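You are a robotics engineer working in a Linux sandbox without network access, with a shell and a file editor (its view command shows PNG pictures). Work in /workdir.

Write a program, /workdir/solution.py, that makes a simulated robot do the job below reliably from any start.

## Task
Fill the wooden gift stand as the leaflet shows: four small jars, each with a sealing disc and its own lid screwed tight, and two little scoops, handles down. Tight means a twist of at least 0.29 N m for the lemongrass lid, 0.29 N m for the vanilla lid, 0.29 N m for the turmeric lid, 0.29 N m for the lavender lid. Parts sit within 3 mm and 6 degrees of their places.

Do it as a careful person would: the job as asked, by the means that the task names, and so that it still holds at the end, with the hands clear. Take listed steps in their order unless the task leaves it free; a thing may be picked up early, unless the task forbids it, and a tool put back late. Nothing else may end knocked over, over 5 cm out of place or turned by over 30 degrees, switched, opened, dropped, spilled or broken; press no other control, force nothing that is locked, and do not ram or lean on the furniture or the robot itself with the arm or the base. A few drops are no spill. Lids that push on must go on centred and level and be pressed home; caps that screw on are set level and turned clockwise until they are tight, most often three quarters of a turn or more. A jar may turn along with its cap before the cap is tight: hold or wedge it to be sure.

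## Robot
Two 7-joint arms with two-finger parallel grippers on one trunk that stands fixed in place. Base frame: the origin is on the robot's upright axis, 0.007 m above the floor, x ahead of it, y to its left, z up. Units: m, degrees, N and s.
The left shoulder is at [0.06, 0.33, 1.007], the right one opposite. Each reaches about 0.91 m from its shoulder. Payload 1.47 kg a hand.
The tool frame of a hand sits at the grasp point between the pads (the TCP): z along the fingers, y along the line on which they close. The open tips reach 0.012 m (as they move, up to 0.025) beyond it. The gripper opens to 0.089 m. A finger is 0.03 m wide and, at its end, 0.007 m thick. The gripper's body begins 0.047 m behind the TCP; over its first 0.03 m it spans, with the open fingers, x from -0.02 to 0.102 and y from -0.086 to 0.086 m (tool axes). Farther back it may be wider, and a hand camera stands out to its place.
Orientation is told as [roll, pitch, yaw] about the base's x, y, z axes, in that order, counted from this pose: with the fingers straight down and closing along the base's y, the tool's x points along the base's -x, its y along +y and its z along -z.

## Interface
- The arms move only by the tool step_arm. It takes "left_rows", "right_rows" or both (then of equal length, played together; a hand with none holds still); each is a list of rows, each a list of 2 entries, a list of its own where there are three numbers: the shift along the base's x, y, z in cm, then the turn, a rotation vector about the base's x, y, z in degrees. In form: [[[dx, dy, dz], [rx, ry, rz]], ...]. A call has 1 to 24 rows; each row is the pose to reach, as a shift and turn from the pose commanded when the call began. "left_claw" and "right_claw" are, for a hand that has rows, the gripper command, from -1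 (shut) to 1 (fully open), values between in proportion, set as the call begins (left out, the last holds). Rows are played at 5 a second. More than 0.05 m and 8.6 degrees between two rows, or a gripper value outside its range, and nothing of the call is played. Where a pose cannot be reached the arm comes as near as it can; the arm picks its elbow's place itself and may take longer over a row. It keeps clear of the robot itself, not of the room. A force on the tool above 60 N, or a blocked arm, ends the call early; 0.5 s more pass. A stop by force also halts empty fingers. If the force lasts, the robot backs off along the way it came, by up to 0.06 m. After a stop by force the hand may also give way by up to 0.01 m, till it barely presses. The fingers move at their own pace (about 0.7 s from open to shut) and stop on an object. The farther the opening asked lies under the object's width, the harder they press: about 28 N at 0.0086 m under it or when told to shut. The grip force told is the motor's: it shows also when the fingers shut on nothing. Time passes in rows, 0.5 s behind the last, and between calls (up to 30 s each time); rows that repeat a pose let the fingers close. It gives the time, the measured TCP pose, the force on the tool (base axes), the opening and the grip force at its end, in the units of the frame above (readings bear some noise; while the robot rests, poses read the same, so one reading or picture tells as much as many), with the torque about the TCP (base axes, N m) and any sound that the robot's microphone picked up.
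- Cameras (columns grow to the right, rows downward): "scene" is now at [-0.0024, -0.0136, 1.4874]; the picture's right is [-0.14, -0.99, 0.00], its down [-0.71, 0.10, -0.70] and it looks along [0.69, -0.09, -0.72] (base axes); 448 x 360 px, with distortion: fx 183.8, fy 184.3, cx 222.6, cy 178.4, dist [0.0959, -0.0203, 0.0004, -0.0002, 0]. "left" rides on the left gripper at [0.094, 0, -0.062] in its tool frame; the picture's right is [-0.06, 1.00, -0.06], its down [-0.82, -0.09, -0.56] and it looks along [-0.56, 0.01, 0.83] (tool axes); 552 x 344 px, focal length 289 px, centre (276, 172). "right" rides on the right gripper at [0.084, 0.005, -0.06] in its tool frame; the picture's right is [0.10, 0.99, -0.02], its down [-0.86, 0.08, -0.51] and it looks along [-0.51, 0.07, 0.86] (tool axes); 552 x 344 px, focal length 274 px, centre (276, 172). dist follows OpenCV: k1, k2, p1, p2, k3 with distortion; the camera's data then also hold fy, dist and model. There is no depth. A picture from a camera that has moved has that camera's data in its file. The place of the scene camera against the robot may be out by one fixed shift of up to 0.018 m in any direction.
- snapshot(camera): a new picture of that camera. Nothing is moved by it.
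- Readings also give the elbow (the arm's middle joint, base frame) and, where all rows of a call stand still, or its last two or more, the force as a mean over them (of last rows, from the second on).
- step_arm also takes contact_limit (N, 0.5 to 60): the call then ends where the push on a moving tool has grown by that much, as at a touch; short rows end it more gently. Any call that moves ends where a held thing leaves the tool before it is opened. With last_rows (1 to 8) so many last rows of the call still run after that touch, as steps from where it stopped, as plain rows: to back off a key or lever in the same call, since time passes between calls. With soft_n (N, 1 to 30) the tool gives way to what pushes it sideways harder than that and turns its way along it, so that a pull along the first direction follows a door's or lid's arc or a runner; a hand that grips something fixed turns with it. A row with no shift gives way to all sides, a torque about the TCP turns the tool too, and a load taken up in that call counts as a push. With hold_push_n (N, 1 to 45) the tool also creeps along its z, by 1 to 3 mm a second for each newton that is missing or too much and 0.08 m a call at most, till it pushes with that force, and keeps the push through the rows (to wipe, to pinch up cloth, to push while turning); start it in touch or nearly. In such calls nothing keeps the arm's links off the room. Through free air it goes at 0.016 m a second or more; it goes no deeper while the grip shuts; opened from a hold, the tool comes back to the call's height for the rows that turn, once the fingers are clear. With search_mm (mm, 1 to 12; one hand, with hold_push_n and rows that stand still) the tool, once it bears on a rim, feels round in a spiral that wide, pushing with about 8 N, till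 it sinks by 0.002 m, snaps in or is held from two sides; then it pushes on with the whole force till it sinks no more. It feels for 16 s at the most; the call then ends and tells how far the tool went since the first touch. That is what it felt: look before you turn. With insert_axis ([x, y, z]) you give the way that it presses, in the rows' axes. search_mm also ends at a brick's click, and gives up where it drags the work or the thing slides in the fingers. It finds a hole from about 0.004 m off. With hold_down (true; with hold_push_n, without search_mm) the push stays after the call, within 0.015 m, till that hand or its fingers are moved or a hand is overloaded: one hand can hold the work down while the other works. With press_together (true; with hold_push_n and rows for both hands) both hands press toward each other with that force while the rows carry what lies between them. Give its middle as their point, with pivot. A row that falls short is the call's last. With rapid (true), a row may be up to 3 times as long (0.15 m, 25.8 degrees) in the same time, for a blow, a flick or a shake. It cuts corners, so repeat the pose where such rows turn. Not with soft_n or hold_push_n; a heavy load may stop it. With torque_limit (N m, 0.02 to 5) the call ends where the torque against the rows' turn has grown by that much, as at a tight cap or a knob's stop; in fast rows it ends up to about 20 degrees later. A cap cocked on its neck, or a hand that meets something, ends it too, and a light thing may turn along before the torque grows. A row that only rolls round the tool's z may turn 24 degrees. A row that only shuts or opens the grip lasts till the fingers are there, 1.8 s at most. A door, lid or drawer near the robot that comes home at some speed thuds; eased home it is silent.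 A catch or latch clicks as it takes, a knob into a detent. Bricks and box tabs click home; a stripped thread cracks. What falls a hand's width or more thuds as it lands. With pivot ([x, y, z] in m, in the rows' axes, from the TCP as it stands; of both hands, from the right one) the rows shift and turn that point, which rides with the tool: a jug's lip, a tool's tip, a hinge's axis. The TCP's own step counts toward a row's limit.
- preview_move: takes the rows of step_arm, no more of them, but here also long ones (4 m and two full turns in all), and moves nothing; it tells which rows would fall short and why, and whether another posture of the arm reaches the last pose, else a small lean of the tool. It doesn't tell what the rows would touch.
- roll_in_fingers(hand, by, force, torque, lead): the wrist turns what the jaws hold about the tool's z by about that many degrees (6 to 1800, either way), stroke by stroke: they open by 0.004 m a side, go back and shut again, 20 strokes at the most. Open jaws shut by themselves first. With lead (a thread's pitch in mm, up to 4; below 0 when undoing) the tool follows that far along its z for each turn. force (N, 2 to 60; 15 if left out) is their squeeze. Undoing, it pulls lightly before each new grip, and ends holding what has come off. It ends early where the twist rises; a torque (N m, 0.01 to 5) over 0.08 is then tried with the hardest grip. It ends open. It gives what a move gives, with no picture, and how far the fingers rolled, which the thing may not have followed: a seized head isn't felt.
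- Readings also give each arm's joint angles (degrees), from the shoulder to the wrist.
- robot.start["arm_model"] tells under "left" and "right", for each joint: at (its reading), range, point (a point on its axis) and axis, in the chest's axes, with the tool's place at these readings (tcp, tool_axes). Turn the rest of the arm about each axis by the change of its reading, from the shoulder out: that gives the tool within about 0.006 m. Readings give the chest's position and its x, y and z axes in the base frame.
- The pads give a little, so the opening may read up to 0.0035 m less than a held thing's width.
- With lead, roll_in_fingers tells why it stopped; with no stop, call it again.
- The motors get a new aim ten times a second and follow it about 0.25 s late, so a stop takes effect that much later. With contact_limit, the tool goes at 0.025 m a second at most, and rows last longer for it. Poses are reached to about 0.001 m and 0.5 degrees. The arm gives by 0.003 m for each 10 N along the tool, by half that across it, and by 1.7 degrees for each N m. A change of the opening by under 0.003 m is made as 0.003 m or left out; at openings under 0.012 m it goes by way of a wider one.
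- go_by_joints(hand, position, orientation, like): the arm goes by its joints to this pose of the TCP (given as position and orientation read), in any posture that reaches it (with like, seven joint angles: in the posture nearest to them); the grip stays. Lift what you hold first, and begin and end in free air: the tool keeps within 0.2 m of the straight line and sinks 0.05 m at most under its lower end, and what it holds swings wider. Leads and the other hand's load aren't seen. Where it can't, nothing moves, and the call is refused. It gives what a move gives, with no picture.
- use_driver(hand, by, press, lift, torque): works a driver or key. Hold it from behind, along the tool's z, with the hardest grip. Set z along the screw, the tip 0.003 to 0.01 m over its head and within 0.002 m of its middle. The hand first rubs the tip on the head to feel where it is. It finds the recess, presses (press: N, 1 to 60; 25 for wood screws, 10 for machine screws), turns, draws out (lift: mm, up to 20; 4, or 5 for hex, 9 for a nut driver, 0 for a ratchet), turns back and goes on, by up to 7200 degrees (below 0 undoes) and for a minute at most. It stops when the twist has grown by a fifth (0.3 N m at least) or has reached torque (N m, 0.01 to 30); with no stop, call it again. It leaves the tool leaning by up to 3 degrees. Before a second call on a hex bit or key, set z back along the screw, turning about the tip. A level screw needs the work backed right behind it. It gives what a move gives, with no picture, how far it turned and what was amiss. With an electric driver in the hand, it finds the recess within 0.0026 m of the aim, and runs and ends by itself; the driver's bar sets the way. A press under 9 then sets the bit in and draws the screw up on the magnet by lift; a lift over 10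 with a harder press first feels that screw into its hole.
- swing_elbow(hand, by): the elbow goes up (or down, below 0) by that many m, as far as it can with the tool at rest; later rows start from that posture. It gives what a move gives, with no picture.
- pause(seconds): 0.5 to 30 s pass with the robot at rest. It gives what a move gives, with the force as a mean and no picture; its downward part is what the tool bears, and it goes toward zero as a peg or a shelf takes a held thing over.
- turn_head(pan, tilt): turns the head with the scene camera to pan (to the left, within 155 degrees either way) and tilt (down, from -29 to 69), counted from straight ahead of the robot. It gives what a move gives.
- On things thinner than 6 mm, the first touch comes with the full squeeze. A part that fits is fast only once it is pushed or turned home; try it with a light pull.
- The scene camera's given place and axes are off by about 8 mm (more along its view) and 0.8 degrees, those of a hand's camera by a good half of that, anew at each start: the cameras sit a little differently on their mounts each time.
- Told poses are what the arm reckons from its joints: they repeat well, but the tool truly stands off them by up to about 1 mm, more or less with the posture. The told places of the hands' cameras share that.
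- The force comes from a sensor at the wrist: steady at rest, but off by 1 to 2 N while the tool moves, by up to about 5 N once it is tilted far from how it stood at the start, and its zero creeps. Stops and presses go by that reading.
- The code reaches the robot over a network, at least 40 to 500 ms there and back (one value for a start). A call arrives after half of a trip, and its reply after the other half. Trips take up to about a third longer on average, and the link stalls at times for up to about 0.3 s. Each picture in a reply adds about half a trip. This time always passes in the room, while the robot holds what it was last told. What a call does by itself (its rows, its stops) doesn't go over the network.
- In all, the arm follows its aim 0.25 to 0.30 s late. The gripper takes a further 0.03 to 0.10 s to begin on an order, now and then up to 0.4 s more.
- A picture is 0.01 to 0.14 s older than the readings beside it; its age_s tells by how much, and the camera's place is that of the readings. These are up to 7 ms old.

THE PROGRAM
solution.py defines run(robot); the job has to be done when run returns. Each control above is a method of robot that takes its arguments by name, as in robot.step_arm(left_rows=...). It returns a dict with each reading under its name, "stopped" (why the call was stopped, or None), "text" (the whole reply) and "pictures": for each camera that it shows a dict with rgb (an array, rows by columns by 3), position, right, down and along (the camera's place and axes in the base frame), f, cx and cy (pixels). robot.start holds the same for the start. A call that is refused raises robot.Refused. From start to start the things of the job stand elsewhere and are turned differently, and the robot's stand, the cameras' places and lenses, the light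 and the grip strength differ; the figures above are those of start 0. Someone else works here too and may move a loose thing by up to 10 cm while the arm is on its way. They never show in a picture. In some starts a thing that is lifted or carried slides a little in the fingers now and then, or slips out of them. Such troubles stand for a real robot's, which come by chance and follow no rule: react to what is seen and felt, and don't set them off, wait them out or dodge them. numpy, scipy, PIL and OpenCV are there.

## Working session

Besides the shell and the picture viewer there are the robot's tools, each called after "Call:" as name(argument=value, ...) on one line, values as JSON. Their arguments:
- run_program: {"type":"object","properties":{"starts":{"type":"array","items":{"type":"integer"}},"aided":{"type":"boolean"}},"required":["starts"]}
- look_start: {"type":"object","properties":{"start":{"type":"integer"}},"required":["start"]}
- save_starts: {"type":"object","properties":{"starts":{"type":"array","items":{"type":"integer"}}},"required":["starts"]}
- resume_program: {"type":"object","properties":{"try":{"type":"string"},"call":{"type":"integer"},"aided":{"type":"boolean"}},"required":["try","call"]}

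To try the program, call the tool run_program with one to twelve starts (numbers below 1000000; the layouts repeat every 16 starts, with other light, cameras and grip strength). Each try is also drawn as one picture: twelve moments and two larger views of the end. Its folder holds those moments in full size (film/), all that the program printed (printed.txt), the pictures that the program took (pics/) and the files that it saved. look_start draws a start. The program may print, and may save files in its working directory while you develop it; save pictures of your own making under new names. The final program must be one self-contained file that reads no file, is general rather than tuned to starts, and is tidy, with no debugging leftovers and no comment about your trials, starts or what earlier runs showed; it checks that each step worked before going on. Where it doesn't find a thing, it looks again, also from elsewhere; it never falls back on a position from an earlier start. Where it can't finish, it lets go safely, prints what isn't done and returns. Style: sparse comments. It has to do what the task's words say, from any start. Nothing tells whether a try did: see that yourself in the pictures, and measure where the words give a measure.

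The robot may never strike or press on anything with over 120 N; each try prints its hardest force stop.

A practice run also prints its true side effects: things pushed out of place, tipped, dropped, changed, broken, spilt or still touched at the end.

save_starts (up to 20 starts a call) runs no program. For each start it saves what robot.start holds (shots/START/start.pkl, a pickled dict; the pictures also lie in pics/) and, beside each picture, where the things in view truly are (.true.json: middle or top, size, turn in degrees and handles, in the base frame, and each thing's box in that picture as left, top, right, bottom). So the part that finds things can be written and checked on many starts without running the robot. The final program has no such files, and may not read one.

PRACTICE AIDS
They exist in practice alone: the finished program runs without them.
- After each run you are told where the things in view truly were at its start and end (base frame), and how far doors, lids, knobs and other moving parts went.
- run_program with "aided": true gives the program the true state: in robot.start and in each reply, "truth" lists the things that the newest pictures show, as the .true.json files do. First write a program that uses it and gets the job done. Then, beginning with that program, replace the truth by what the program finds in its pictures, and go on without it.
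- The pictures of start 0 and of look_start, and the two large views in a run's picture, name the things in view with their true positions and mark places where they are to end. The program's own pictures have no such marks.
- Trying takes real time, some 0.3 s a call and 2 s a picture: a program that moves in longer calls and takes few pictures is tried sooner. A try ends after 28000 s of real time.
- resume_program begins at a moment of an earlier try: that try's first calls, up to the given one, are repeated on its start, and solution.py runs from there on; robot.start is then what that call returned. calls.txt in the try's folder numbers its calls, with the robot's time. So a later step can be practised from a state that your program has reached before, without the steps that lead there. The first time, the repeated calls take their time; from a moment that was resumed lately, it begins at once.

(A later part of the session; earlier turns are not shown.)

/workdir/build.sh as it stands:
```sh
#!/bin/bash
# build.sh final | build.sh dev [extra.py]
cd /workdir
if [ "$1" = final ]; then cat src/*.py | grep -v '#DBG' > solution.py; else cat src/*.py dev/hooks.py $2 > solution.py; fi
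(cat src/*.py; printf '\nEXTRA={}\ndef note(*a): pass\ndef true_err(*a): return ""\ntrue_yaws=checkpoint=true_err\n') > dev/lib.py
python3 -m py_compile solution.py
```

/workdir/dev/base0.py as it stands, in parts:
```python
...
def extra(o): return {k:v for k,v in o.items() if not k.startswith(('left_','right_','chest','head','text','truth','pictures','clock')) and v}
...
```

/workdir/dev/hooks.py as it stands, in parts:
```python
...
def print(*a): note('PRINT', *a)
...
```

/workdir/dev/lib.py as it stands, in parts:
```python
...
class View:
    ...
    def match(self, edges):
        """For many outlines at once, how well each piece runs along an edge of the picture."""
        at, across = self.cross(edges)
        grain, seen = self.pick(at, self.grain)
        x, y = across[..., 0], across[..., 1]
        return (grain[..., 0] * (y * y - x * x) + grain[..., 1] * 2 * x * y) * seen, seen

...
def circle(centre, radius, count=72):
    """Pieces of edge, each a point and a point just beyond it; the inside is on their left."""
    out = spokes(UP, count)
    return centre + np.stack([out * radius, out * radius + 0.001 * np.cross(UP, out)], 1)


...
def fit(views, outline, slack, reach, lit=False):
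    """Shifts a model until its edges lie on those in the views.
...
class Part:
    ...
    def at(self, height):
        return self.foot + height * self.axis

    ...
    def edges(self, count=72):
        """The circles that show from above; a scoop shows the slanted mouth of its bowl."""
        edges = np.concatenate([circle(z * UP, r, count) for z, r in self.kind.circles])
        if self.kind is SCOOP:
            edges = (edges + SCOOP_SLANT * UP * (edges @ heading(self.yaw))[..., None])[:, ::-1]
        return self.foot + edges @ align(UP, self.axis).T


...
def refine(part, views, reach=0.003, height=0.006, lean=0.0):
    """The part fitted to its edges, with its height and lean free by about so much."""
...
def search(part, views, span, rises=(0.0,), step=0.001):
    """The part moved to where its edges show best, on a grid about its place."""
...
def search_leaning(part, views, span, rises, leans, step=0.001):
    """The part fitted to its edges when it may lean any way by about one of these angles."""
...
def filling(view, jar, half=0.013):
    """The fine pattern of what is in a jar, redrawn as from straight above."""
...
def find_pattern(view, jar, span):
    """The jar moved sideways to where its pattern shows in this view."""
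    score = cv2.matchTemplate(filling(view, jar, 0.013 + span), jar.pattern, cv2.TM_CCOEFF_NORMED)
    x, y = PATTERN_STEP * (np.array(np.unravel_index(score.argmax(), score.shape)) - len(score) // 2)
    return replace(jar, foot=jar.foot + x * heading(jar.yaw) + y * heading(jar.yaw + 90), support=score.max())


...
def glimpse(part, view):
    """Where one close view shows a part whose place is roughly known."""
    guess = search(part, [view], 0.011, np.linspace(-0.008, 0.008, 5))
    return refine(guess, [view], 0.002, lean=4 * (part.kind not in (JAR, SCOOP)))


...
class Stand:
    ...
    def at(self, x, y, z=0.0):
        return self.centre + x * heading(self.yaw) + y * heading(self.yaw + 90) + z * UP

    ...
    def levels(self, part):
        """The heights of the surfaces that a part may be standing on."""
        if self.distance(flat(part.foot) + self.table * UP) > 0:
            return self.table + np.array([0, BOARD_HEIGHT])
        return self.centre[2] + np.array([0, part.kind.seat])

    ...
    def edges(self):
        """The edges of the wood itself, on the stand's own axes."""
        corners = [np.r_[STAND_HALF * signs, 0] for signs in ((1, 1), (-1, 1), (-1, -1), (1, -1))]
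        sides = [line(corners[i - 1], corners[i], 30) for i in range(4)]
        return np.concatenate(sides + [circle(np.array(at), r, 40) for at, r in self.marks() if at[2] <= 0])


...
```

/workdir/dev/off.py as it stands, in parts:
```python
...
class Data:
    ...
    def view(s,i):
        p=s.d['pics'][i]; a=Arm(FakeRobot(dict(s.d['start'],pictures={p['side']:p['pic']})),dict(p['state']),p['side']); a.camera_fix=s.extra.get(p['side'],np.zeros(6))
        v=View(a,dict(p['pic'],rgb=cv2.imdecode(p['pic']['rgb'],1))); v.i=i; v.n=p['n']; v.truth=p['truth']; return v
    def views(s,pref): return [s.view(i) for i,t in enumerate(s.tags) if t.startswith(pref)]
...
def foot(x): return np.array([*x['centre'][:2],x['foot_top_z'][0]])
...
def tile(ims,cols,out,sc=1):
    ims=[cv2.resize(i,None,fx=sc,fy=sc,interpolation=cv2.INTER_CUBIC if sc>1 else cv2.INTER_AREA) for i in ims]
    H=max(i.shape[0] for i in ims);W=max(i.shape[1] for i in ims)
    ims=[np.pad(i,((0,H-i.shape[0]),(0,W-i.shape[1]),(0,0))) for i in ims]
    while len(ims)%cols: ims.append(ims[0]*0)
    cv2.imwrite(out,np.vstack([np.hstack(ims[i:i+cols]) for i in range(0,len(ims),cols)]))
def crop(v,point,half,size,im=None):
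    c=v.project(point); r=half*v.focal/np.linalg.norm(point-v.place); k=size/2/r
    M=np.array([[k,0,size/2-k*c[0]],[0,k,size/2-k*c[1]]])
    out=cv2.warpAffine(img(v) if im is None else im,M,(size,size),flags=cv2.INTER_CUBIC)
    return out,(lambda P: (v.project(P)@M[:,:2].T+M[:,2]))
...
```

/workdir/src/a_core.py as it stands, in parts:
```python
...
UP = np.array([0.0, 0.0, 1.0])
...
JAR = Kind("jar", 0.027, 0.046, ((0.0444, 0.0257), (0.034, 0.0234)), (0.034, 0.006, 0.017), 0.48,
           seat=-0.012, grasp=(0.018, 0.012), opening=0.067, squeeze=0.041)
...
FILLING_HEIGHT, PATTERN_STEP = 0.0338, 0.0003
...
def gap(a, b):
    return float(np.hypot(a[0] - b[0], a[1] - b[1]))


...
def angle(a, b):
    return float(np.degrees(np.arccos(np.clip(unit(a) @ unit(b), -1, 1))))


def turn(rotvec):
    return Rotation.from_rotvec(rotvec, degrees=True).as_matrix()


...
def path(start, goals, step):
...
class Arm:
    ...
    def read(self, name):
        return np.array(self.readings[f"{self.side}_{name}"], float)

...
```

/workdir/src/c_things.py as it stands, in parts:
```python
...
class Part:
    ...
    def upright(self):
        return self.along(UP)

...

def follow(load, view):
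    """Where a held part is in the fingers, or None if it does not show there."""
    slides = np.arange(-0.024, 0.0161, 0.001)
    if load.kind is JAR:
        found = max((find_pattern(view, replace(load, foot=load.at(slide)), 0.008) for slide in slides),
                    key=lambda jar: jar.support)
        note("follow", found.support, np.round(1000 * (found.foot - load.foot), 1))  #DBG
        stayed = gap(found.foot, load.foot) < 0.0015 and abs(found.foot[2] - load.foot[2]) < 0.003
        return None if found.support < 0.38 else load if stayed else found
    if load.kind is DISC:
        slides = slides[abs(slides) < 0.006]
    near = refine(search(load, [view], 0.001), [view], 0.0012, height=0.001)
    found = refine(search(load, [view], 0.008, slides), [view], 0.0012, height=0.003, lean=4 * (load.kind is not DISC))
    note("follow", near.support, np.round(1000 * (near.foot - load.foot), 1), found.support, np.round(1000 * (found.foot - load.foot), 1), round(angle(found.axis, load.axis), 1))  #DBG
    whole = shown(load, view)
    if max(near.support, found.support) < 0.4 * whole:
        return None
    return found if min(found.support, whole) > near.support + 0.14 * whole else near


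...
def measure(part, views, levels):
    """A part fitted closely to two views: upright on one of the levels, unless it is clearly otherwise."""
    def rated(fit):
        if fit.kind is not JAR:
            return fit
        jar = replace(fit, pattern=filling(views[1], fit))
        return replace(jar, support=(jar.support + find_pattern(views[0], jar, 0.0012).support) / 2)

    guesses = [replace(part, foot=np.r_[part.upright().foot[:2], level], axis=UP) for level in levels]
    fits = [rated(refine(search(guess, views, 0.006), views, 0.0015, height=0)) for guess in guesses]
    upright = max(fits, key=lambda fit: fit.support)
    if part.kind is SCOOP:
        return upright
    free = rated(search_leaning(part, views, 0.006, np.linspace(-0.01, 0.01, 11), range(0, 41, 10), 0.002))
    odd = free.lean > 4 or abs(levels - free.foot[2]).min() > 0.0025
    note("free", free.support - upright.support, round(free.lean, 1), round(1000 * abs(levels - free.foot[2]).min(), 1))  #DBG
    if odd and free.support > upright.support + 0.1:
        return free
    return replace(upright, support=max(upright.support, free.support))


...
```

```bash
cd /workdir; for r in runs/032_*; do echo "== $r"; grep -E 'TROUBLE|PRINT The|PRINT Not|CRASH|SOUND|tight route|DETOUR' $r/log.txt | cut -c1-140;  grep -E ' \[2, -0.0(11|79)\]' $r/mycalls.txt | grep -oE '\[2, -0.0(11|79)\]|w[0-9.]+/[0-9.]+' | paste - - | tr -d '[],w' | tr '/' ' ' | awk '{k=$2; n[k]++; s[k]+=$4; if(!(k in m)||$4<m[k])m[k]=$4} END{for(k in n) print "claw",k,"n",n[k],"mean",s[k]/n[k],"min",m[k]}'; grep latest $r/log.txt | awk '{print $(NF-1),$3}' | sort -n | head -5 | tr '\n' ';'; echo; grep -E '\] twist ' $r/log.txt | awk '$4>=0.42{printf "%s ", $4}'; echo; done; for r in runs/031_start2025; do grep -E ' \[2, -1.0\]' $r/mycalls.txt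 | grep -oE 'w0.05[0-4][0-9.]*/[0-9.]+' | tr '\n' ' '; done; echo; cat runs/030_start2018/printed.txt runs/030_start2013/printed.txt runs/030_start2012/printed.txt
```

```text
== runs/032_start2012
[410] TROUBLE vanilla lid the lid slipped out of the fingers
[438] TROUBLE vanilla lid the lid slipped out of the fingers
[466] DETOUR 0.0155 0.0055
[765] PRINT The stand is filled.
claw -0.011 n 28 mean 28.0036 min 27.5
claw -0.079 n 8 mean 27.9625 min 27.6
0.5853 jar;0.5964 jar;0.6513 jar;0.6994 jar;0.8288 closed;
0.5312 0.4321 0.4544 0.4686 
== runs/032_start2013
[134] TROUBLE vanilla jar the jar does not lie still
[741] PRINT The stand is filled.
claw -0.011 n 24 mean 28.0333 min 27.6
claw -0.079 n 10 mean 27.92 min 27.6
-0.0275 jar;0.5486 jar;0.5768 jar;0.5905 jar;0.6140 jar;
0.4804 0.4868 0.4293 0.4417 
== runs/032_start2018
[672] PRINT The stand is filled.
claw -0.011 n 24 mean 27.8333 min 26.9
claw -0.079 n 8 mean 27.9375 min 27.5
0.6063 jar;0.6170 jar;0.7380 jar;0.7711 scoop;0.7765 jar;
0.4281 0.4717 0.4753 0.4438 
== runs/032_start2025
[659] PRINT The stand is filled.
claw -0.011 n 24 mean 27.8042 min 27.3
claw -0.079 n 8 mean 28.0375 min 27.7
0.6235 jar;0.6809 jar;0.6954 jar;0.7048 jar;0.7796 disc;
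0.4383 0.4221 0.4378 0.4984 
w0.054/27.9 w0.0536/27.8 w0.0536/27.3 w0.054/27.6 w0.0536/27.9 w0.054/27.1 w0.054/27.7 w0.054/28.0 
lavender jar: the jar does not lie still
vanilla lid: the lid slipped out of the fingers
The stand is filled.
vanilla jar: the jar slipped out of the fingers
The stand is filled.
vanilla lid: the lid slipped out of the fingers
The stand is filled.
```

```bash
cd /workdir && awk -F'[][]' '$2>=395 && $2<=480' runs/032_start2012/log.txt | grep -vE 'speckle|free |survey scoop|spot_stand|refound' | cut -c1-140; grep -E '^(40[6-9]|410|43[2-8]) ' runs/032_start2012/mycalls.txt | sed -E 's/q\[[^]]*\]//' | cut -c1-220; echo; grep -E '==|inspect jar|lower' runs/032_start2013/log.txt | head -32 | cut -c1-130
```

```text
[398] track 0.9446 [0.9 0.4 0. ] 0.1000 ERR [-0.1 -0.3 -0.2] t0 gift
[398] examine 0.9131 0.9271 0.9030 0.9340 1
[398] inspect lid 0.9271 [-0.2 -0.4 -0.2] 0.0000 ERR [ 0.7  0.3 -0.5] t0 lave
[398] == vanilla lid
[398] plan lid vanilla right 25 0 60 0.0000 2.7000 clear 19.9000
[404] latest lid 0.9577 0
[404] take lid 1.0000 0.9896 0.0000 ERR [ 0.  -0.  -1.2] t0 vani
[409] follow 0.7847 [-0.4  0.3  0. ] 0.7847 [-0.6  0.2 -0.1] 0.3000
[409] load lid ERR [-0.3  0.5 -0.7] t0 vani
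[410] STOP stopped in row 10 (right hand): the held thing left the tool; the commanded pose is now the measured one
[410] TROUBLE vanilla lid the lid slipped out of the fingers
[410] PRINT vanilla lid: the lid slipped out of the fingers
[410] == vanilla lid
[420] survey lid vanilla 0.9810 1 ERR [ 0.2  0.1 -1. ] t0 vani
[427] plan lid vanilla right 30 40 40 0.0000 7.9000 clear 19.8000
[432] latest lid 0.9417 0
[432] take lid 0.9931 0.9722 0.0000 ERR [-0.  -0.2 -1.2] t0 vani
[437] follow 0.7917 [0.3 0.5 0.6] 0.8125 [0.5 0.6 0.8] 0.5000
[437] load lid ERR [ 0.2 -0.1 -1. ] t0 vani
[438] STOP stopped in row 9 (right hand): the held thing left the tool; the commanded pose is now the measured one
[438] TROUBLE vanilla lid the lid slipped out of the fingers
[438] PRINT vanilla lid: the lid slipped out of the fingers
[438] == vanilla lid
[448] survey lid vanilla 0.9630 1 ERR [0.4 0.1 0.4] t1 vani
[455] plan lid vanilla left 30 -70 0 0.0000 7.1000 clear 9.6000
[461] latest lid 0.9536 0
[461] take lid 0.9861 0.9861 0.0000 ERR [-0.4  0.3 -0.2] t1 vani
[466] follow 0.7569 [-0.1 -0.  -0.2] 0.7500 [-0.2 -0.2  0. ] 1.1000
[466] load lid ERR [-0.6  0.6  0.3] t1 vani
[466] DETOUR 0.0155 0.0055
[469] follow 0.7569 [-0.3 -0.2  0.2] 0.7500 [ 0.2 -0.2  0.9] 1.5000
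[469] load lid ERR [-0.6  0.4 -0.1] t1 vani
[469] track 0.9701 [-0.  -0.5  0. ] -0.0000 ERR [-0.  -0.2 -0.2] t0 gift
[469] under 0.9167 [-0.6  0.4] ERR [-0.7  0.2 37.6] t0 vani
[471] follow 0.7986 [ 0.  -0.  -0.5] 0.8125 [ 0.4 -0.1 -0.1] 1.1000
[471] load lid ERR [-0.7 -0.1 -0.8] t1 vani
[473] lower 0.0000 -0.9000 ERR [-0.9 -0.3 -0.8] t0 vani
[474] stroke 330 [ 0.5 -0.5  7.2] -0.0414 ERR [-0.9 -0.3 -1.7] t0 vani jar46 lid152
[479] stroke 240 [ 0.4 -1.5 12.5] 0.0180 ERR [-1.9  0.7 -0.6] t0 vani jar44 lid62
406 883.1 r  [4, 7] [0.7285, -0.2849, 0.929] [-0.2, 25.1, 179.8] F[0.4, -0.2, -0.1] T0.0 w0.0668/0.1  anilla lid [0.73, -0.285, 0.909] y142 t0  
407 884.6 r  [2, -0.011] [0.7285, -0.285, 0.9293] [-0.2, 25.1, 179.7] F[0.2, -0.4, 0.0] T0.01 w0.0568/28.1  anilla lid [0.73, -0.285, 0.909] y142 t0  
408 886.8 r  [7] [0.7286, -0.2856, 0.9548] [-0.2, 25.2, 179.8] F[0.0, -0.1, -0.1] T-0.01 w0.0568/27.7  anilla lid [0.73, -0.286, 0.935] y142 t0  
409 snap right #104
410 890.2 r  [17] [0.7152, -0.161, 1.0066] [0.3, 25.1, -149.6] F[0.1, 0.1, -0.5] T0.0 w0.044/0.1   row 10 (right hand): the held thing left the tool; the commanded pose is now th 
432 snap right #113
433 933.9 r  [2] [0.7218, -0.1788, 0.9586] [-0.2, 29.9, -140.0] F[0.3, 0.5, -0.8] T-0.02 w0.0668/0.0  anilla lid [0.723, -0.177, 0.909] y138 t0  
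434 936.1 r  [4, 7] [0.722, -0.1778, 0.9301] [-0.2, 29.9, -140.0] F[0.6, 0.4, -1.0] T0.01 w0.0668/0.0  anilla lid [0.723, -0.177, 0.909] y138 t0  
435 937.6 r  [2, -0.011] [0.722, -0.1779, 0.9303] [0.2, 30.3, -139.8] F[0.6, 0.6, -1.0] T-0.02 w0.0564/27.6  anilla lid [0.723, -0.177, 0.909] y138 t0  
436 939.8 r  [7] [0.7218, -0.1782, 0.955] [0.2, 30.3, -139.8] F[0.1, 0.5, -0.9] T-0.03 w0.0564/28.0  anilla lid [0.723, -0.177, 0.934] y138 t0  
437 snap right #114
438 943.3 r  [14] [0.6975, -0.0807, 1.006] [0.0, 30.1, -139.9] F[-0.1, 0.2, -1.0] T-0.02 w0.044/0.1   row 9 (right hand): the held thing left the tool; the commanded pose is now the 

[0] == looking round
[61] == turmeric jar
[78] lower 0.0000 -0.1000 ERR [-0.2  0.9  0.1] t0 turm
[84] inspect jar 0.7049 [ 0.3 -0.2  0.8] 0.0000 ERR [-0.9  0.7  1. ] t0 turm
[84] == lemongrass jar
[100] lower 0.0000 0.2000 ERR [0.4 0.2 0.4] t0 lemo
[106] inspect jar 0.7222 [0.  0.1 0.1] 0.0000 ERR [-0.1  0.2  0.3] t0 lemo
[106] == lavender jar
[123] lower 0.0000 -0.3000 ERR [-0.7  0.5 -0.1] t0 lave
[129] inspect jar 0.7257 [ 0.2 -1.   0.1] 0.0000 ERR [-1.   0.1  0.3] t0 lave
[129] == vanilla jar
[134] == vanilla jar
[166] lower 0.0000 6.2000 ERR [-3.   1.2  0.4] t7 vani
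[168] lower 0.6000 2.5000 ERR [-3.5  1.3  5.7] t16 vani
[174] inspect jar 0.6146 [-3.9 -0.9  5.7] 12.0000 ERR [ 2.6  0.8 10. ] t16 vani
[191] lower 0.0000 -0.4000 ERR [-11.9  -4.8  -4.2] t16 vani
[197] inspect jar 0.7014 [-5.7  0.8  5.6] 10.5000 ERR [ 2.8 -0.7  8.6] t15 vani
[213] lower 0.0000 4.0000 ERR [-6.3 -4.6  0.2] t15 vani
[219] inspect jar 0.7812 [-0.3 -0.   0.6] 0.0000 ERR [-0.5  0.2  0.8] t0 vani
[219] == turmeric disc
[244] == lemongrass disc
[269] == lavender disc
[294] == vanilla disc
[319] == turmeric lid
[336] lower 0.0000 1.2000 ERR [0.2 0.2 0.7] t1 turm
[364] == lemongrass lid
[381] lower 0.0000 0.3000 ERR [-0.4  0.1 -0.2] t0 lemo
[409] == lavender lid
[426] lower 0.0000 0.3000 ERR [-0.1 -0.7 -0.2] t0 lave
[454] == vanilla lid
[470] lower 0.0000 5.7000 ERR [-0.6 -0.5  0.2] t0 vani
[472] lower 0.6000 0.1000 ERR [-0.4 -0.3 -0.4] t0 vani
```

```bash
cd /workdir && awk -F'[][]' '$2>=150 && $2<=219' runs/032_start2013/log.txt | grep -vE 'speckle|survey (scoop|lid|disc)|spot_stand|refound' | cut -c1-140; grep -E '^(15[7-9]|16[0-9]|17[01]) ' runs/032_start2013/mycalls.txt | sed -E 's/q\[[^]]*\]//' | cut -c1-220
```

```text
[150] survey jar vanilla 0.7208 0 ERR [-0.7  0.6 -0. ] t0 vani
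[150] plan jar vanilla left 20 -70 -20 0.0000 0.9000 clear 33.1000
[155] free 0.1175 7.2000 2.8000
[155] latest jar 0.5768 7
[155] take jar 0.5694 0.7434 7.2000 ERR [-4.3  2.7 -2.5] t0 vani
[160] follow 0.7005 [-1.2  1.2  0. ]
[160] load jar ERR [-4.   3.9 -2.7] t0 vani
[162] follow 0.6832 [ 0.3 -0.6  1. ]
[162] load jar ERR [-2.8  1.1  0.3] t7 vani
[162] track 0.8722 [-0.4  0.4  0. ] 0.1000 ERR [-0.6  0.6  0.2] t0 gift
[164] follow 0.7283 [-0.3 -0.9  0. ]
[164] load jar ERR [-2.1  1.2  0.1] t7 vani
[166] lower 0.0000 6.2000 ERR [-3.   1.2  0.4] t7 vani
[168] lower 0.6000 2.5000 ERR [-3.5  1.3  5.7] t16 vani
[174] track 0.9096 [-0.1 -0.1  0. ] 0.0000 ERR [-0.6  0.6  0.2] t0 gift
[174] examine 0.5710 0.5417 0.5772 0.6215 12
[174] inspect jar 0.6146 [-3.9 -0.9  5.7] 12.0000 ERR [ 2.6  0.8 10. ] t16 vani
[174] plan jar  right 15 0 20 0.0000 0.9000 clear 12.8000
[180] free 0.0803 6.5000 4.7000
[180] latest jar 0.5486 0
[180] take jar 0.6042 0.6974 0.0000 ERR [-5.1  0.5  3.2] t16 vani
[185] follow 0.5011 [-7.8  0.  -7. ]
[185] load jar ERR [-12.   -0.2  -3.6] t16 vani
[187] follow 0.4729 [0.9 1.  1. ]
[187] load jar ERR [-11.9  -3.8  -3.5] t15 vani
[187] track 0.9801 [ 0.5 -0.5  0. ] -0.1000 ERR [-0.1  0.1  0.2] t0 gift
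[189] follow 0.4781 [-1.   0.3 -2. ]
[189] load jar ERR [-12.   -3.8  -4. ] t16 vani
[191] lower 0.0000 -0.4000 ERR [-11.9  -4.8  -4.2] t16 vani
[197] track 0.9877 [-0.2 -0.2  0. ] -0.1000 ERR [-0.3 -0.1  0.2] t0 gift
[197] examine 0.5697 0.5694 0.6082 0.7014 11
[197] inspect jar 0.7014 [-5.7  0.8  5.6] 10.5000 ERR [ 2.8 -0.7  8.6] t15 vani
[197] plan jar  right 20 -20 40 0.0000 1.4000 clear 10.0000
[202] free 0.0833 8.4000 5.5000
[202] latest jar 0.6140 0
[202] take jar 0.7083 0.7586 0.0000 ERR [-5.  -0.1  2.2] t15 vani
[207] follow 0.6120 [-3.3 -0.6 -1. ]
[207] load jar ERR [-7.6  2.1  2. ] t14 vani
[209] follow 0.5706 [ 0.8 -2.2 -2. ]
[209] load jar ERR [-5.8 -5.1  0. ] t15 vani
[209] track 0.9888 [ 0.1 -0.2  0. ] 0.0000 ERR [-0.2 -0.4  0.2] t0 gift
[211] follow 0.5717 [ 2.1 -1.2  1. ]
[211] load jar ERR [-5.8 -4.5  1. ] t15 vani
[213] lower 0.0000 4.0000 ERR [-6.3 -4.6  0.2] t15 vani
[219] track 0.9747 [-0.3  0.1  0. ] -0.1000 ERR [-0.5 -0.3  0.2] t0 gift
[219] examine 0.8137 0.7812 0.7338 0.6840 9
[219] inspect jar 0.7812 [-0.3 -0.   0.6] 0.0000 ERR [-0.5  0.2  0.8] t0 vani
[219] == turmeric disc
[219] plan disc  right 20 30 30 0.0000 0.3000 clear 16.1000
157 364.7 l  [4, 11] [0.4978, 0.1582, 0.9425] [5.6, 15.2, 111.5] F[0.6, -0.6, -0.2] T-0.03 w0.067/0.1  anilla jar [0.499, 0.153, 0.924] y-100 t0  
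158 366.4 l  [2, -0.079] [0.4979, 0.1582, 0.9428] [5.6, 15.2, 111.5] F[0.7, -0.9, 0.2] T-0.03 w0.0547/27.8  anilla jar [0.498, 0.153, 0.924] y-100 t0  
159 368.6 l  [7] [0.498, 0.1581, 0.9667] [5.6, 15.2, 111.5] F[0.6, -0.8, -1.7] T-0.03 w0.0547/27.5  anilla jar [0.498, 0.153, 0.948] y-100 t0  
160 snap left #57
161 374.4 l  [20] [0.519, -0.1057, 1.0147] [0.1, 20.1, 160.1] F[0.8, -0.6, -1.5] T0.02 w0.0547/27.5  anilla jar [0.525, -0.108, 0.997] y-49 t7  
162 snap left #58
163 377.7 l  [9] [0.5708, -0.1216, 0.9756] [0.1, 20.0, 160.1] F[0.8, -0.4, -1.7] T0.01 w0.0547/28.0  anilla jar [0.576, -0.124, 0.958] y-49 t7  
164 snap left #59
165 379.4 l  [2] [0.5709, -0.1217, 0.9758] [0.1, 20.1, 160.1] F[0.8, -0.4, -1.6] T0.0 w0.0547/27.8  anilla jar [0.577, -0.124, 0.958] y-49 t7  
166 383.4 l  [3, 21] [0.5709, -0.1216, 0.9499] [0.1, 20.0, 160.1] F[0.8, -1.0, -0.6] T0.04 w0.0544/27.8  anilla jar [0.577, -0.124, 0.932] y-49 t7 row 16 (left hand): the force on the tool changed by as much as was asked
167 388.7 l  [22] [0.5709, -0.1213, 0.9487] [0.2, 20.3, 160.1] F[0.1, -1.5, 1.3] T-0.01 w0.0544/28.0  anilla jar [0.577, -0.124, 0.931] y-49 t10  
168 390.3 l  [3, 7] [0.5704, -0.1215, 0.9462] [0.1, 20.0, 160.1] F[0.8, -0.7, -1.3] T0.02 w0.0544/28.1  anilla jar [0.577, -0.124, 0.929] y-48 t16 row 4 (left hand): the force on the tool changed by as much as was asked;
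169 391.8 l  [2, 0.506] [0.5707, -0.1214, 0.9469] [0.1, 20.0, 160.1] F[0.8, -0.5, -0.1] T0.0 w0.0662/0.1  anilla jar [0.577, -0.124, 0.928] y-48 t16  
170 394.0 l  [7] [0.5703, -0.1214, 0.9889] [0.1, 20.0, 160.1] F[0.7, -0.4, -0.2] T0.0 w0.0662/0.0  anilla jar [0.577, -0.124, 0.928] y-48 t16  
171 395.3 l  [2, 0.506] [0.5694, -0.1211, 0.989] [-0.4, 20.0, 159.9] F[0.6, -0.8, -0.3] T0.04 w0.0662/0.1  anilla jar [0.577, -0.124, 0.928] y-48 t16  
```

```bash
cd /workdir && cat > tmp/j1.py <<'E'
import sys; sys.path.insert(0,'dev')
from off import *
import re,os
S=[]
for run in sorted(glob.glob('runs/0[23]*')):
    if not os.path.exists(run+'/data.pkl') or not os.path.exists(run+'/log.txt'): continue
    try: D=Data(run)
    except Exception as e: continue
    if 'left' not in D.extra: continue
    for l in open(run+'/log.txt'):
        m=re.match(r'\[(\d+)\] take jar ([\d.]+) ([\d.]+) ',l)
        if not m: continue
        n=int(m[1]); idx=[i for i,p in enumerate(D.d['pics']) if p['n']<=n][-2:]
        if len(idx)<2: continue
        V=[D.view(i) for i in idx]; X=[]
        for v in V:
            c=[x for x in v.truth if x['name'].endswith('jar') and x['name'].startswith('small')]
            X.append(min(c,key=lambda x:gap(x['centre'],V[1].tool[0]),default=None))
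        if not all(X) or gap(X[0]['centre'],X[1]['centre'])>.002 or gap(X[0]['centre'],V[1].tool[0])>.04: continue
        for v in V: v.arm=None; v.truth=None; v.rgb=v.rgb.astype(np.uint8)
        S.append(dict(run=run[5:],n=n,V=V,x=X[0],stand=D.extra['stand']))
pickle.dump(S,open('tmp/jars.pkl','wb')); print(len(S),sum(s['x']['tilt']>3 for s in S))
E
timeout 500 python3 tmp/j1.py; cat > tmp/j2.py <<'E'
import sys; sys.path.insert(0,'dev')
from off import *
S=pickle.load(open('tmp/jars.pkl','rb'))
s=[s for s in S if s['run']=='032_start2013' and s['n']==155][0]
V=s['V']
for v in V: v.rgb=v.rgb.astype(np.float32)
st=Stand(*s['stand']); f=foot(s['x']); near=glimpse(Part(JAR,f+[-.0007,.0006,0]),V[0]); print(1000*(near.foot-f),1000*(st.levels(near)-f[2]))
def rated(fit):
    jar=replace(fit,pattern=filling(V[1],fit)); return round(fit.support,2),round(float(find_pattern(V[0],jar,.0012).support),2),np.round(1000*(fit.foot-f),1),round(fit.lean,1)
ups=[refine(search(replace(near,foot=np.r_[near.foot[:2],l]),V,.006),V,.0015,height=0) for l in st.levels(near)]
free=search_leaning(near,V,.006,np.linspace(-.01,.01,11),range(0,41,10),.002)
for p in ups+[free,refine(Part(JAR,f),V,.0015,height=0)]: print(rated(p))
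ims=[]
for v in V:
  for p in (None,ups[1],free):
    im,pr=crop(v,f+[0,0,.04],.04,400)
    if p:
        for q in pr(p.edges(36)[:,0]): cv2.circle(im,tuple(np.round(q).astype(int).tolist()),1,(0,255,0),-1)
    ims.append(im)
tile(ims,3,'tmp/jar155.png')
E
python3 tmp/j2.py
```

```text
241 10
[-0.4764  1.271  -0.216 ] [-7.7796  0.2204]
(0.49, 0.2, array([-0.3,  2.4, -7.8]), 0.0)
(0.44, 0.81, array([-0.8,  0.4,  0.2]), 0.0)
(0.67, 0.81, array([-4.2,  2.8, -2.6]), 7.2)
(0.42, 0.81, array([-0.7,  0.3,  0. ]), 0.0)
```

View /workdir/tmp/jar155.png

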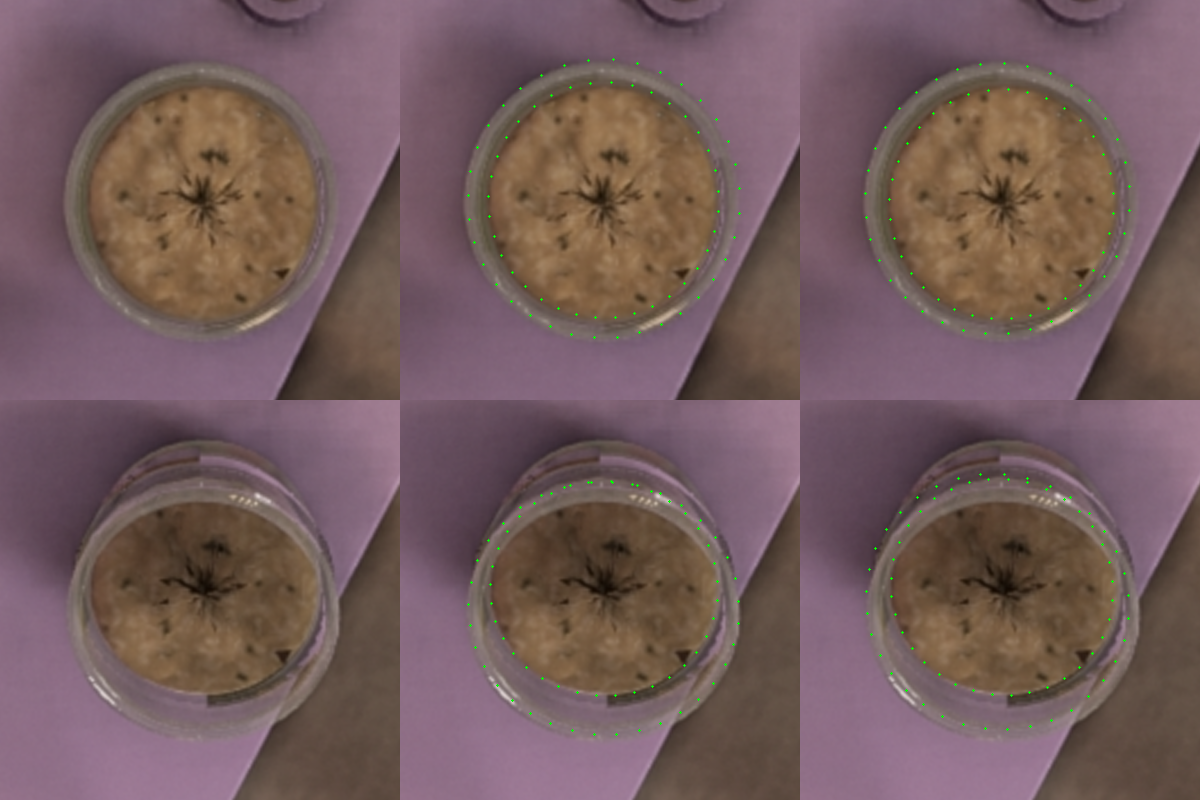

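```bash
cd /workdir && cat > tmp/j3.py <<'E'
import sys; sys.path.insert(0,'dev')
from off import *
import time
S=pickle.load(open('tmp/jars.pkl','rb'))[int(sys.argv[1])::2]
out=[]
for s in S:
    V=s['V']
    for v in V: v.rgb=v.rgb.astype(np.float32)
    st=Stand(*s['stand']); x=s['x']; f=np.array(x['centre'])-[0,0,.023]; near=glimpse(Part(JAR,f),V[0])
    def rated(fit):
        jar=replace(fit,pattern=filling(V[1],fit)); return fit.support,float(find_pattern(V[0],jar,.0012).support)
    ups=[refine(search(replace(near,foot=np.r_[near.foot[:2],l]),V,.006),V,.0015,height=0) for l in st.levels(near)]
    up=max(ups,key=lambda p:sum(rated(p)))
    free=search_leaning(near,V,.006,np.linspace(-.01,.01,11),range(0,41,10),.002)
    out.append(dict(key=(s['run'],s['n']),up=(up.foot,*rated(up)),free=(free.foot,free.axis,*rated(free)),levels=st.levels(near)))
    s['V']=None
pickle.dump(out,open(f'tmp/jarfit{sys.argv[1]}.pkl','wb'))
E
(timeout 570 python3 tmp/j3.py 0 & timeout 570 python3 tmp/j3.py 1; wait); ls -la tmp/jarfit*
```

```text
-rw-r--r-- 1 agent agent 33926 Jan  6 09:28 tmp/jarfit0.pkl
-rw-r--r-- 1 agent agent 33648 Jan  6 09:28 tmp/jarfit1.pkl
```

```bash
cd /workdir && cat > tmp/j4.py <<'E'
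import sys; sys.path.insert(0,'dev')
from off import *
S={(s['run'],s['n']):s for s in pickle.load(open('tmp/jars.pkl','rb'))}
F=sum((pickle.load(open(f'tmp/jarfit{i}.pkl','rb')) for i in (0,1)),[])
def lean_by_filling(jar,views):
    def likeness(axis):
        leaned=replace(jar,foot=jar.at(FILLING_HEIGHT)-FILLING_HEIGHT*axis,axis=axis)
        return find_pattern(views[0],replace(leaned,pattern=filling(views[1],leaned)),0.0021).support
    axis=jar.axis
    for step in (8,2):
        axis=max((turn([step*x,step*y,0])@axis for x,y in product(range(-2,3),repeat=2)),key=likeness)
    return axis,likeness(axis),likeness(UP)
L=[]
for f in F:
    s=S[f['key']]; V=s['V']
    for v in V: v.rgb=v.rgb.astype(np.float32)
    free=Part(JAR,*f['free'][:2]); a,c,cu=lean_by_filling(free,V); t=s['x']['tilt']
    adv=(sum(f['free'][2:])-sum(f['up'][1:]))/2
    if t<=1: L.append((angle(a,UP),free.lean,adv,c-cu))
    if t>1 or angle(a,UP)>4 or adv>.08: print(f['key'],'true',t,'edges',round(free.lean,1),'filling',round(angle(a,UP),1),'corr',round(float(c),2),round(float(cu),2),'adv',round(adv,2),'up',np.round(f['up'][1:],2),'free',np.round(f['free'][2:],2))
    s['V']=None
print(np.percentile(L,[50,90,99,100],axis=0))
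E
timeout 570 python3 tmp/j4.py
```

```text
('020_start3', 201) true 105 edges 40.0 filling 50.6 corr 0.17 0.08 adv 0.01 up [0.48 0.09] free [0.52 0.06]
('023_start21', 105) true 0 edges 0.9 filling 2.0 corr 0.85 0.85 adv 0.1 up [0.58 0.85] free [0.78 0.85]
('026_start50', 202) true 0 edges 1.3 filling 1.8 corr 0.86 0.85 adv 0.1 up [0.62 0.84] free [0.81 0.86]
('026_start50', 343) true 90 edges 21.0 filling 7.2 corr 0.92 0.92 adv -0.01 up [0.43 0.92] free [0.52 0.83]
('029_start76', 102) true 0 edges 0.6 filling 0.6 corr 0.76 0.76 adv 0.1 up [0.53 0.77] free [0.75 0.77]
('031_start2019', 153) true 0 edges 5.7 filling 4.1 corr 0.73 0.73 adv 0.01 up [0.63 0.73] free [0.64 0.73]
('032_start2012', 130) true 14 edges 7.0 filling 15.2 corr 0.81 0.7 adv 0.14 up [0.44 0.69] free [0.64 0.78]
('032_start2013', 155) true 0 edges 7.0 filling 3.5 corr 0.81 0.81 adv 0.12 up [0.43 0.81] free [0.66 0.81]
('032_start2013', 202) true 15 edges 9.5 filling 15.3 corr 0.84 0.8 adv 0.08 up [0.57 0.8 ] free [0.68 0.84]
('023_start16', 83) true 0 edges 1.1 filling 1.7 corr 0.8 0.8 adv 0.08 up [0.62 0.8 ] free [0.78 0.8 ]
('023_start21', 149) true 0 edges 0.2 filling 0.2 corr 0.82 0.82 adv 0.09 up [0.57 0.82] free [0.74 0.82]
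('025_start38', 66) true 0 edges 0.7 filling 0.7 corr 0.81 0.81 adv 0.09 up [0.54 0.81] free [0.73 0.81]
('026_start35', 136) true 0 edges 0.4 filling 0.4 corr 0.85 0.85 adv 0.52 up [0.52 0.07] free [0.78 0.85]
('026_start50', 136) true 90 edges 29.9 filling 40.6 corr 0.32 0.1 adv -0.03 up [0.48 0.21] free [0.52 0.1 ]
('026_start50', 268) true 90 edges 40.3 filling 19.9 corr 0.9 0.91 adv -0.02 up [0.5  0.89] free [0.52 0.84]
('026_start50', 413) true 90 edges 38.7 filling 11.3 corr 0.87 0.88 adv -0.05 up [0.44 0.59] free [0.5  0.43]
('026_start60', 161) true 14 edges 9.1 filling 15.4 corr 0.85 0.74 adv 0.15 up [0.47 0.74] free [0.69 0.83]
('029_start76', 126) true 14 edges 15.3 filling 16.6 corr 0.78 0.56 adv 0.24 up [0.5  0.48] free [0.68 0.77]
('032_start2013', 180) true 16 edges 3.9 filling 14.8 corr 0.75 0.69 adv 0.08 up [0.53 0.72] free [0.69 0.72]
[[ 1.3917  1.4867  0.0187  0.0008]
 [ 2.6049  4.0036  0.0522  0.0038]
 [ 3.481   9.2064  0.104   0.0093]
 [ 4.1118 11.7032  0.5203  0.0102]]
```

```bash
cd /workdir && python3 - <<'E'
def sub(p,old,new):
    s=open(p).read(); assert s.count(old)==1,(old,s.count(old)); open(p,'w').write(s.replace(old,new))
C='/workdir/src/c_things.py'
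sub(C,'''def follow(load, view):
''','''def lean_by_filling(jar, views):
    """The jar leaned so that two views show its filling alike; its glass edges tell that less well."""
    def likeness(leaned):
        return find_pattern(views[0], replace(leaned, pattern=filling(views[1], leaned)), 0.0021).support

    middle = jar.at(FILLING_HEIGHT)
    for step in (8, 2):
        axes = [turn([step * x, step * y, 0]) @ jar.axis for x, y in product(range(-2, 3), repeat=2)]
        jar = max((replace(jar, foot=middle - FILLING_HEIGHT * axis, axis=axis) for axis in axes), key=likeness)
    return refine(jar if jar.lean > 6 else jar.upright(), views, 0.0015)


def follow(load, view):
''')
sub(C,'''    free = rated(search_leaning(part, views, 0.006, np.linspace(-0.01, 0.01, 11), range(0, 41, 10), 0.002))
''','''    free = search_leaning(part, views, 0.006, np.linspace(-0.01, 0.01, 11), range(0, 41, 10), 0.002)
    free = rated(lean_by_filling(free, views) if part.kind is JAR else free)
''')
sub(C,'''    if odd and free.support > upright.support + 0.1:
''','''    margin = 0 if part.kind is JAR and free.lean > 4 else 0.1
    if odd and free.support > upright.support + margin:
''')
E
./build.sh dev; cat > tmp/j5.py <<'E'
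import sys; sys.path.insert(0,'dev')
from off import *
S=pickle.load(open('tmp/jars.pkl','rb'))[int(sys.argv[1])::2]
E=[]
for s in S:
    V=s['V']
    for v in V: v.rgb=v.rgb.astype(np.float32)
    st=Stand(*s['stand']); x=s['x']; f=np.array(x['centre'])-[0,0,.023]; near=glimpse(Part(JAR,f),V[0])
    p=measure(near,V,st.levels(near)); e=1000*(p.middle-x['centre']); la=search(p,V[1:],0).support
    if x['tilt']<=1: E.append([*e,p.lean,p.support,la])
    if x['tilt']>1 or p.lean>1 or abs(e).max()>2: print(s['run'],s['n'],'true',x['tilt'],'lean',round(p.lean,1),e.round(1),round(p.support,2),round(la,2))
    s['V']=None
print(np.percentile(E,[0,5,50,95,100],axis=0))
E
(timeout 570 python3 tmp/j5.py 0 > tmp/j5a.txt & timeout 570 python3 tmp/j5.py 1 > tmp/j5b.txt; wait); cat tmp/j5a.txt tmp/j5b.txt
```

```text
020_start3 201 true 105 lean 0.0 [-1.3  0.3 -7.9] 0.28 0.25
026_start50 343 true 90 lean 0.0 [ 1.5  0.3 -3.3] 0.68 0.23
026_start58 86 true 0 lean 0.0 [-0.4 -0.4  2.2] 0.78 0.8
026_start58 131 true 0 lean 0.0 [-0.4  0.3  2.2] 0.78 0.76
032_start2012 130 true 14 lean 15.2 [-0.1  0.2  0.8] 0.7 0.57
032_start2013 202 true 15 lean 15.3 [ 0.1 -0.2  2.4] 0.77 0.69
[[-1.3062 -1.4306 -1.3676  0.      0.5888  0.4815]
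 [-0.822  -0.9791 -1.2253  0.      0.7057  0.5651]
 [ 0.1075 -0.1262 -0.2452  0.      0.7668  0.7047]
 [ 0.8601  0.7917  0.3905  0.      0.829   0.9166]
 [ 1.3246  1.366   2.2251  0.      0.8779  0.9543]]
026_start40 116 true 0 lean 0.0 [ 0.   2.2 -1.3] 0.78 0.7
026_start50 136 true 90 lean 0.0 [ -6.4  -1.5 -12.3] 0.34 0.24
026_start50 268 true 90 lean 0.0 [  0.6   1.3 -12.3] 0.7 0.2
026_start50 413 true 90 lean 11.3 [-4.1 -4.5 -0.3] 0.57 0.26
026_start58 64 true 0 lean 0.0 [-0.1 -0.6  2.2] 0.76 0.7
026_start58 109 true 0 lean 0.0 [ 0.5 -0.3  2.2] 0.77 0.77
026_start60 161 true 14 lean 15.4 [ 0.5 -0.3  2.5] 0.74 0.56
029_start76 126 true 14 lean 16.6 [ 0.  -0.7  1.5] 0.73 0.8
032_start2013 180 true 16 lean 14.8 [-2.4 -1.3 -1.2] 0.64 0.63
[[-1.5401 -1.7971 -1.632   0.      0.5741  0.528 ]
 [-0.7448 -1.2921 -1.3307  0.      0.6996  0.5784]
 [ 0.0193 -0.174  -0.2452  0.      0.7699  0.7021]
 [ 0.8667  0.6835  0.4065  0.      0.8215  0.8976]
 [ 1.6558  2.2389  2.2251  0.      0.8533  0.9285]]
```

```bash
cd /workdir && ./build.sh final && cp solution.py tmp/solution_033.py && cp -r src src_v8 && wc -l solution.py && awk 'length>120{print FILENAME": "FNR": "length}' solution.py; grep -nE 'DBG|note\(|true_err|EXTRA|open\(|pickle|truth|checkpoint' solution.py; grep -n '#' solution.py; diff tmp/solution_030.py solution.py
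```

```text
1867 solution.py
26:    circles: tuple  # height and radius of the edges that show from above
27:    coloured: tuple  # height, inner and outer radius of the ring that gives its tint
28:    clear_enough: float  # the share of its edges that a picture has to show
29:    seat: float  # where its foot ends, above the stand's top
30:    grasp: tuple  # height of the pads' lowest corner, and of their middle above that
32:    squeeze: float  # the opening asked in a hold; shut farther, empty fingertips would swing down onto the worktop
34:    landing: float = 0.0  # how far above its seat it is let go or begins to turn
35:    entry: float = 0.012  # how much higher it stops when it misses the way in
62:# Tints under neutral light, with the stand's wood as the measure of brightness.
70:EASY, HEMMED_IN = 8, 20  # burdens of a grasp
72:TIGHT_TWIST = 0.42  # N m: the 0.29 that is asked, and room for the sensors' noise
79:SPARE_HEIGHT = 0.012  # kept free under whatever is carried
81:ARM_GIVE = 0.0007  # m for each newton of downward push
306:        # The commanded pose is not told: after a stop it is averaged from the readings.
1322:    # Getting to know the worktop
1474:    # Taking and putting
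1713:    # Screwing
1818:    # The job
32c32,33
<     squeeze: float = 0.0
---
>     squeeze: float  # the opening asked in a hold; shut farther, empty fingertips would swing down onto the worktop
>     soft: bool = False
41c42
<            seat=-0.012, grasp=(0.018, 0.012), opening=0.067)
---
>            seat=-0.012, grasp=(0.018, 0.012), opening=0.067, squeeze=0.041)
43c44
<             seat=0.0258, grasp=(0.0025, 0.0034), opening=0.060, squeeze=0.049, landing=0.0045, entry=0.007)
---
>             seat=0.0258, grasp=(0.0025, 0.0034), opening=0.060, squeeze=0.049, soft=True, landing=0.0045, entry=0.007)
45c46
<            seat=0.025, grasp=(0.002, 0.007), opening=0.067, landing=0.0043, entry=0.0045)
---
>            seat=0.025, grasp=(0.002, 0.007), opening=0.067, squeeze=0.044, landing=0.0043, entry=0.0045)
47c48
<                   seat=-0.012, grasp=(0.038, 0.007), opening=0.067)
---
>                   seat=-0.012, grasp=(0.038, 0.007), opening=0.067, squeeze=0.044)
49c50
<              seat=-0.014, grasp=(0.03, 0.014), opening=0.033)
---
>              seat=-0.014, grasp=(0.03, 0.014), opening=0.033, squeeze=0.0)
357,358c358,359
<         for _ in range(5 if kind.squeeze else 1):
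<             if kind.squeeze:
---
>         for _ in range(5 if kind.soft else 1):
>             if kind.soft:
361c362
<             if kind.squeeze:
---
>             if kind.soft:
672a674,685
> def lean_by_filling(jar, views):
>     """The jar leaned so that two views show its filling alike; its glass edges tell that less well."""
>     def likeness(leaned):
>         return find_pattern(views[0], replace(leaned, pattern=filling(views[1], leaned)), 0.0021).support
> 
>     middle = jar.at(FILLING_HEIGHT)
>     for step in (8, 2):
>         axes = [turn([step * x, step * y, 0]) @ jar.axis for x, y in product(range(-2, 3), repeat=2)]
>         jar = max((replace(jar, foot=middle - FILLING_HEIGHT * axis, axis=axis) for axis in axes), key=likeness)
>     return refine(jar if jar.lean > 6 else jar.upright(), views, 0.0015)
> 
> 
710c723,724
<     free = rated(search_leaning(part, views, 0.006, np.linspace(-0.01, 0.01, 11), range(0, 41, 10), 0.002))
---
>     free = search_leaning(part, views, 0.006, np.linspace(-0.01, 0.01, 11), range(0, 41, 10), 0.002)
>     free = rated(lean_by_filling(free, views) if part.kind is JAR else free)
712c726,727
<     if odd and free.support > upright.support + 0.1:
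---
>     margin = 0 if part.kind is JAR and free.lean > 4 else 0.1
>     if odd and free.support > upright.support + margin:
716a732,741
> def facing(scoop, view):
>     """The scoop turned to suit its mouth in a slanting view, whatever size the mouth seems to have."""
>     def mouth(d):
>         return middle + flat(d) + (replace(scoop, yaw=scoop.yaw + d[2]).edges() - middle) * (1 + d[3])
> 
>     middle = scoop.at(SCOOP.circles[0][0])
>     change, _ = fit([view], mouth, (0.02, 0.02, 40, 0.1), 0.0012, lit=True)
>     return replace(scoop, yaw=scoop.yaw + change[2])
> 
> 
722c747,749
<     if kind is not SCOOP:
---
>     if kind is SCOOP:
>         part = facing(part, max(views, key=lambda view: gap(view.place, seat.foot)))
>     else:
1137a1165,1169
>     def squared(self, grasp, part):
>         """The grasp turned as nearly square to the stand as there is room for."""
>         burdens = self.grasps(grasp.arm, part, grasp.tilt, grasp.setback)
>         return min(burdens, key=lambda g: burdens[g] + ((g.yaw - self.stand.yaw - 90) / 10) ** 2)
> 
1465,1466c1497,1499
<         exact = measure(near, [view, arm.look()], self.stand.levels(near))
<         if exact.support < 0.5:
---
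>         latest = arm.look()
>         exact = measure(near, [view, latest], self.stand.levels(near))
>         if exact.support < 0.5 or search(exact, [latest], 0).support < kind.clear_enough / 2:
1596a1630,1631
>         if kind is SCOOP:
>             grasp = self.room.squared(grasp, seat)
1644c1679
<             elif kind is SCOOP and abs(self.stand.turn_to_front(part)) > 3:
---
>             elif kind is SCOOP and abs(self.stand.turn_to_front(part)) > 2.5:
```

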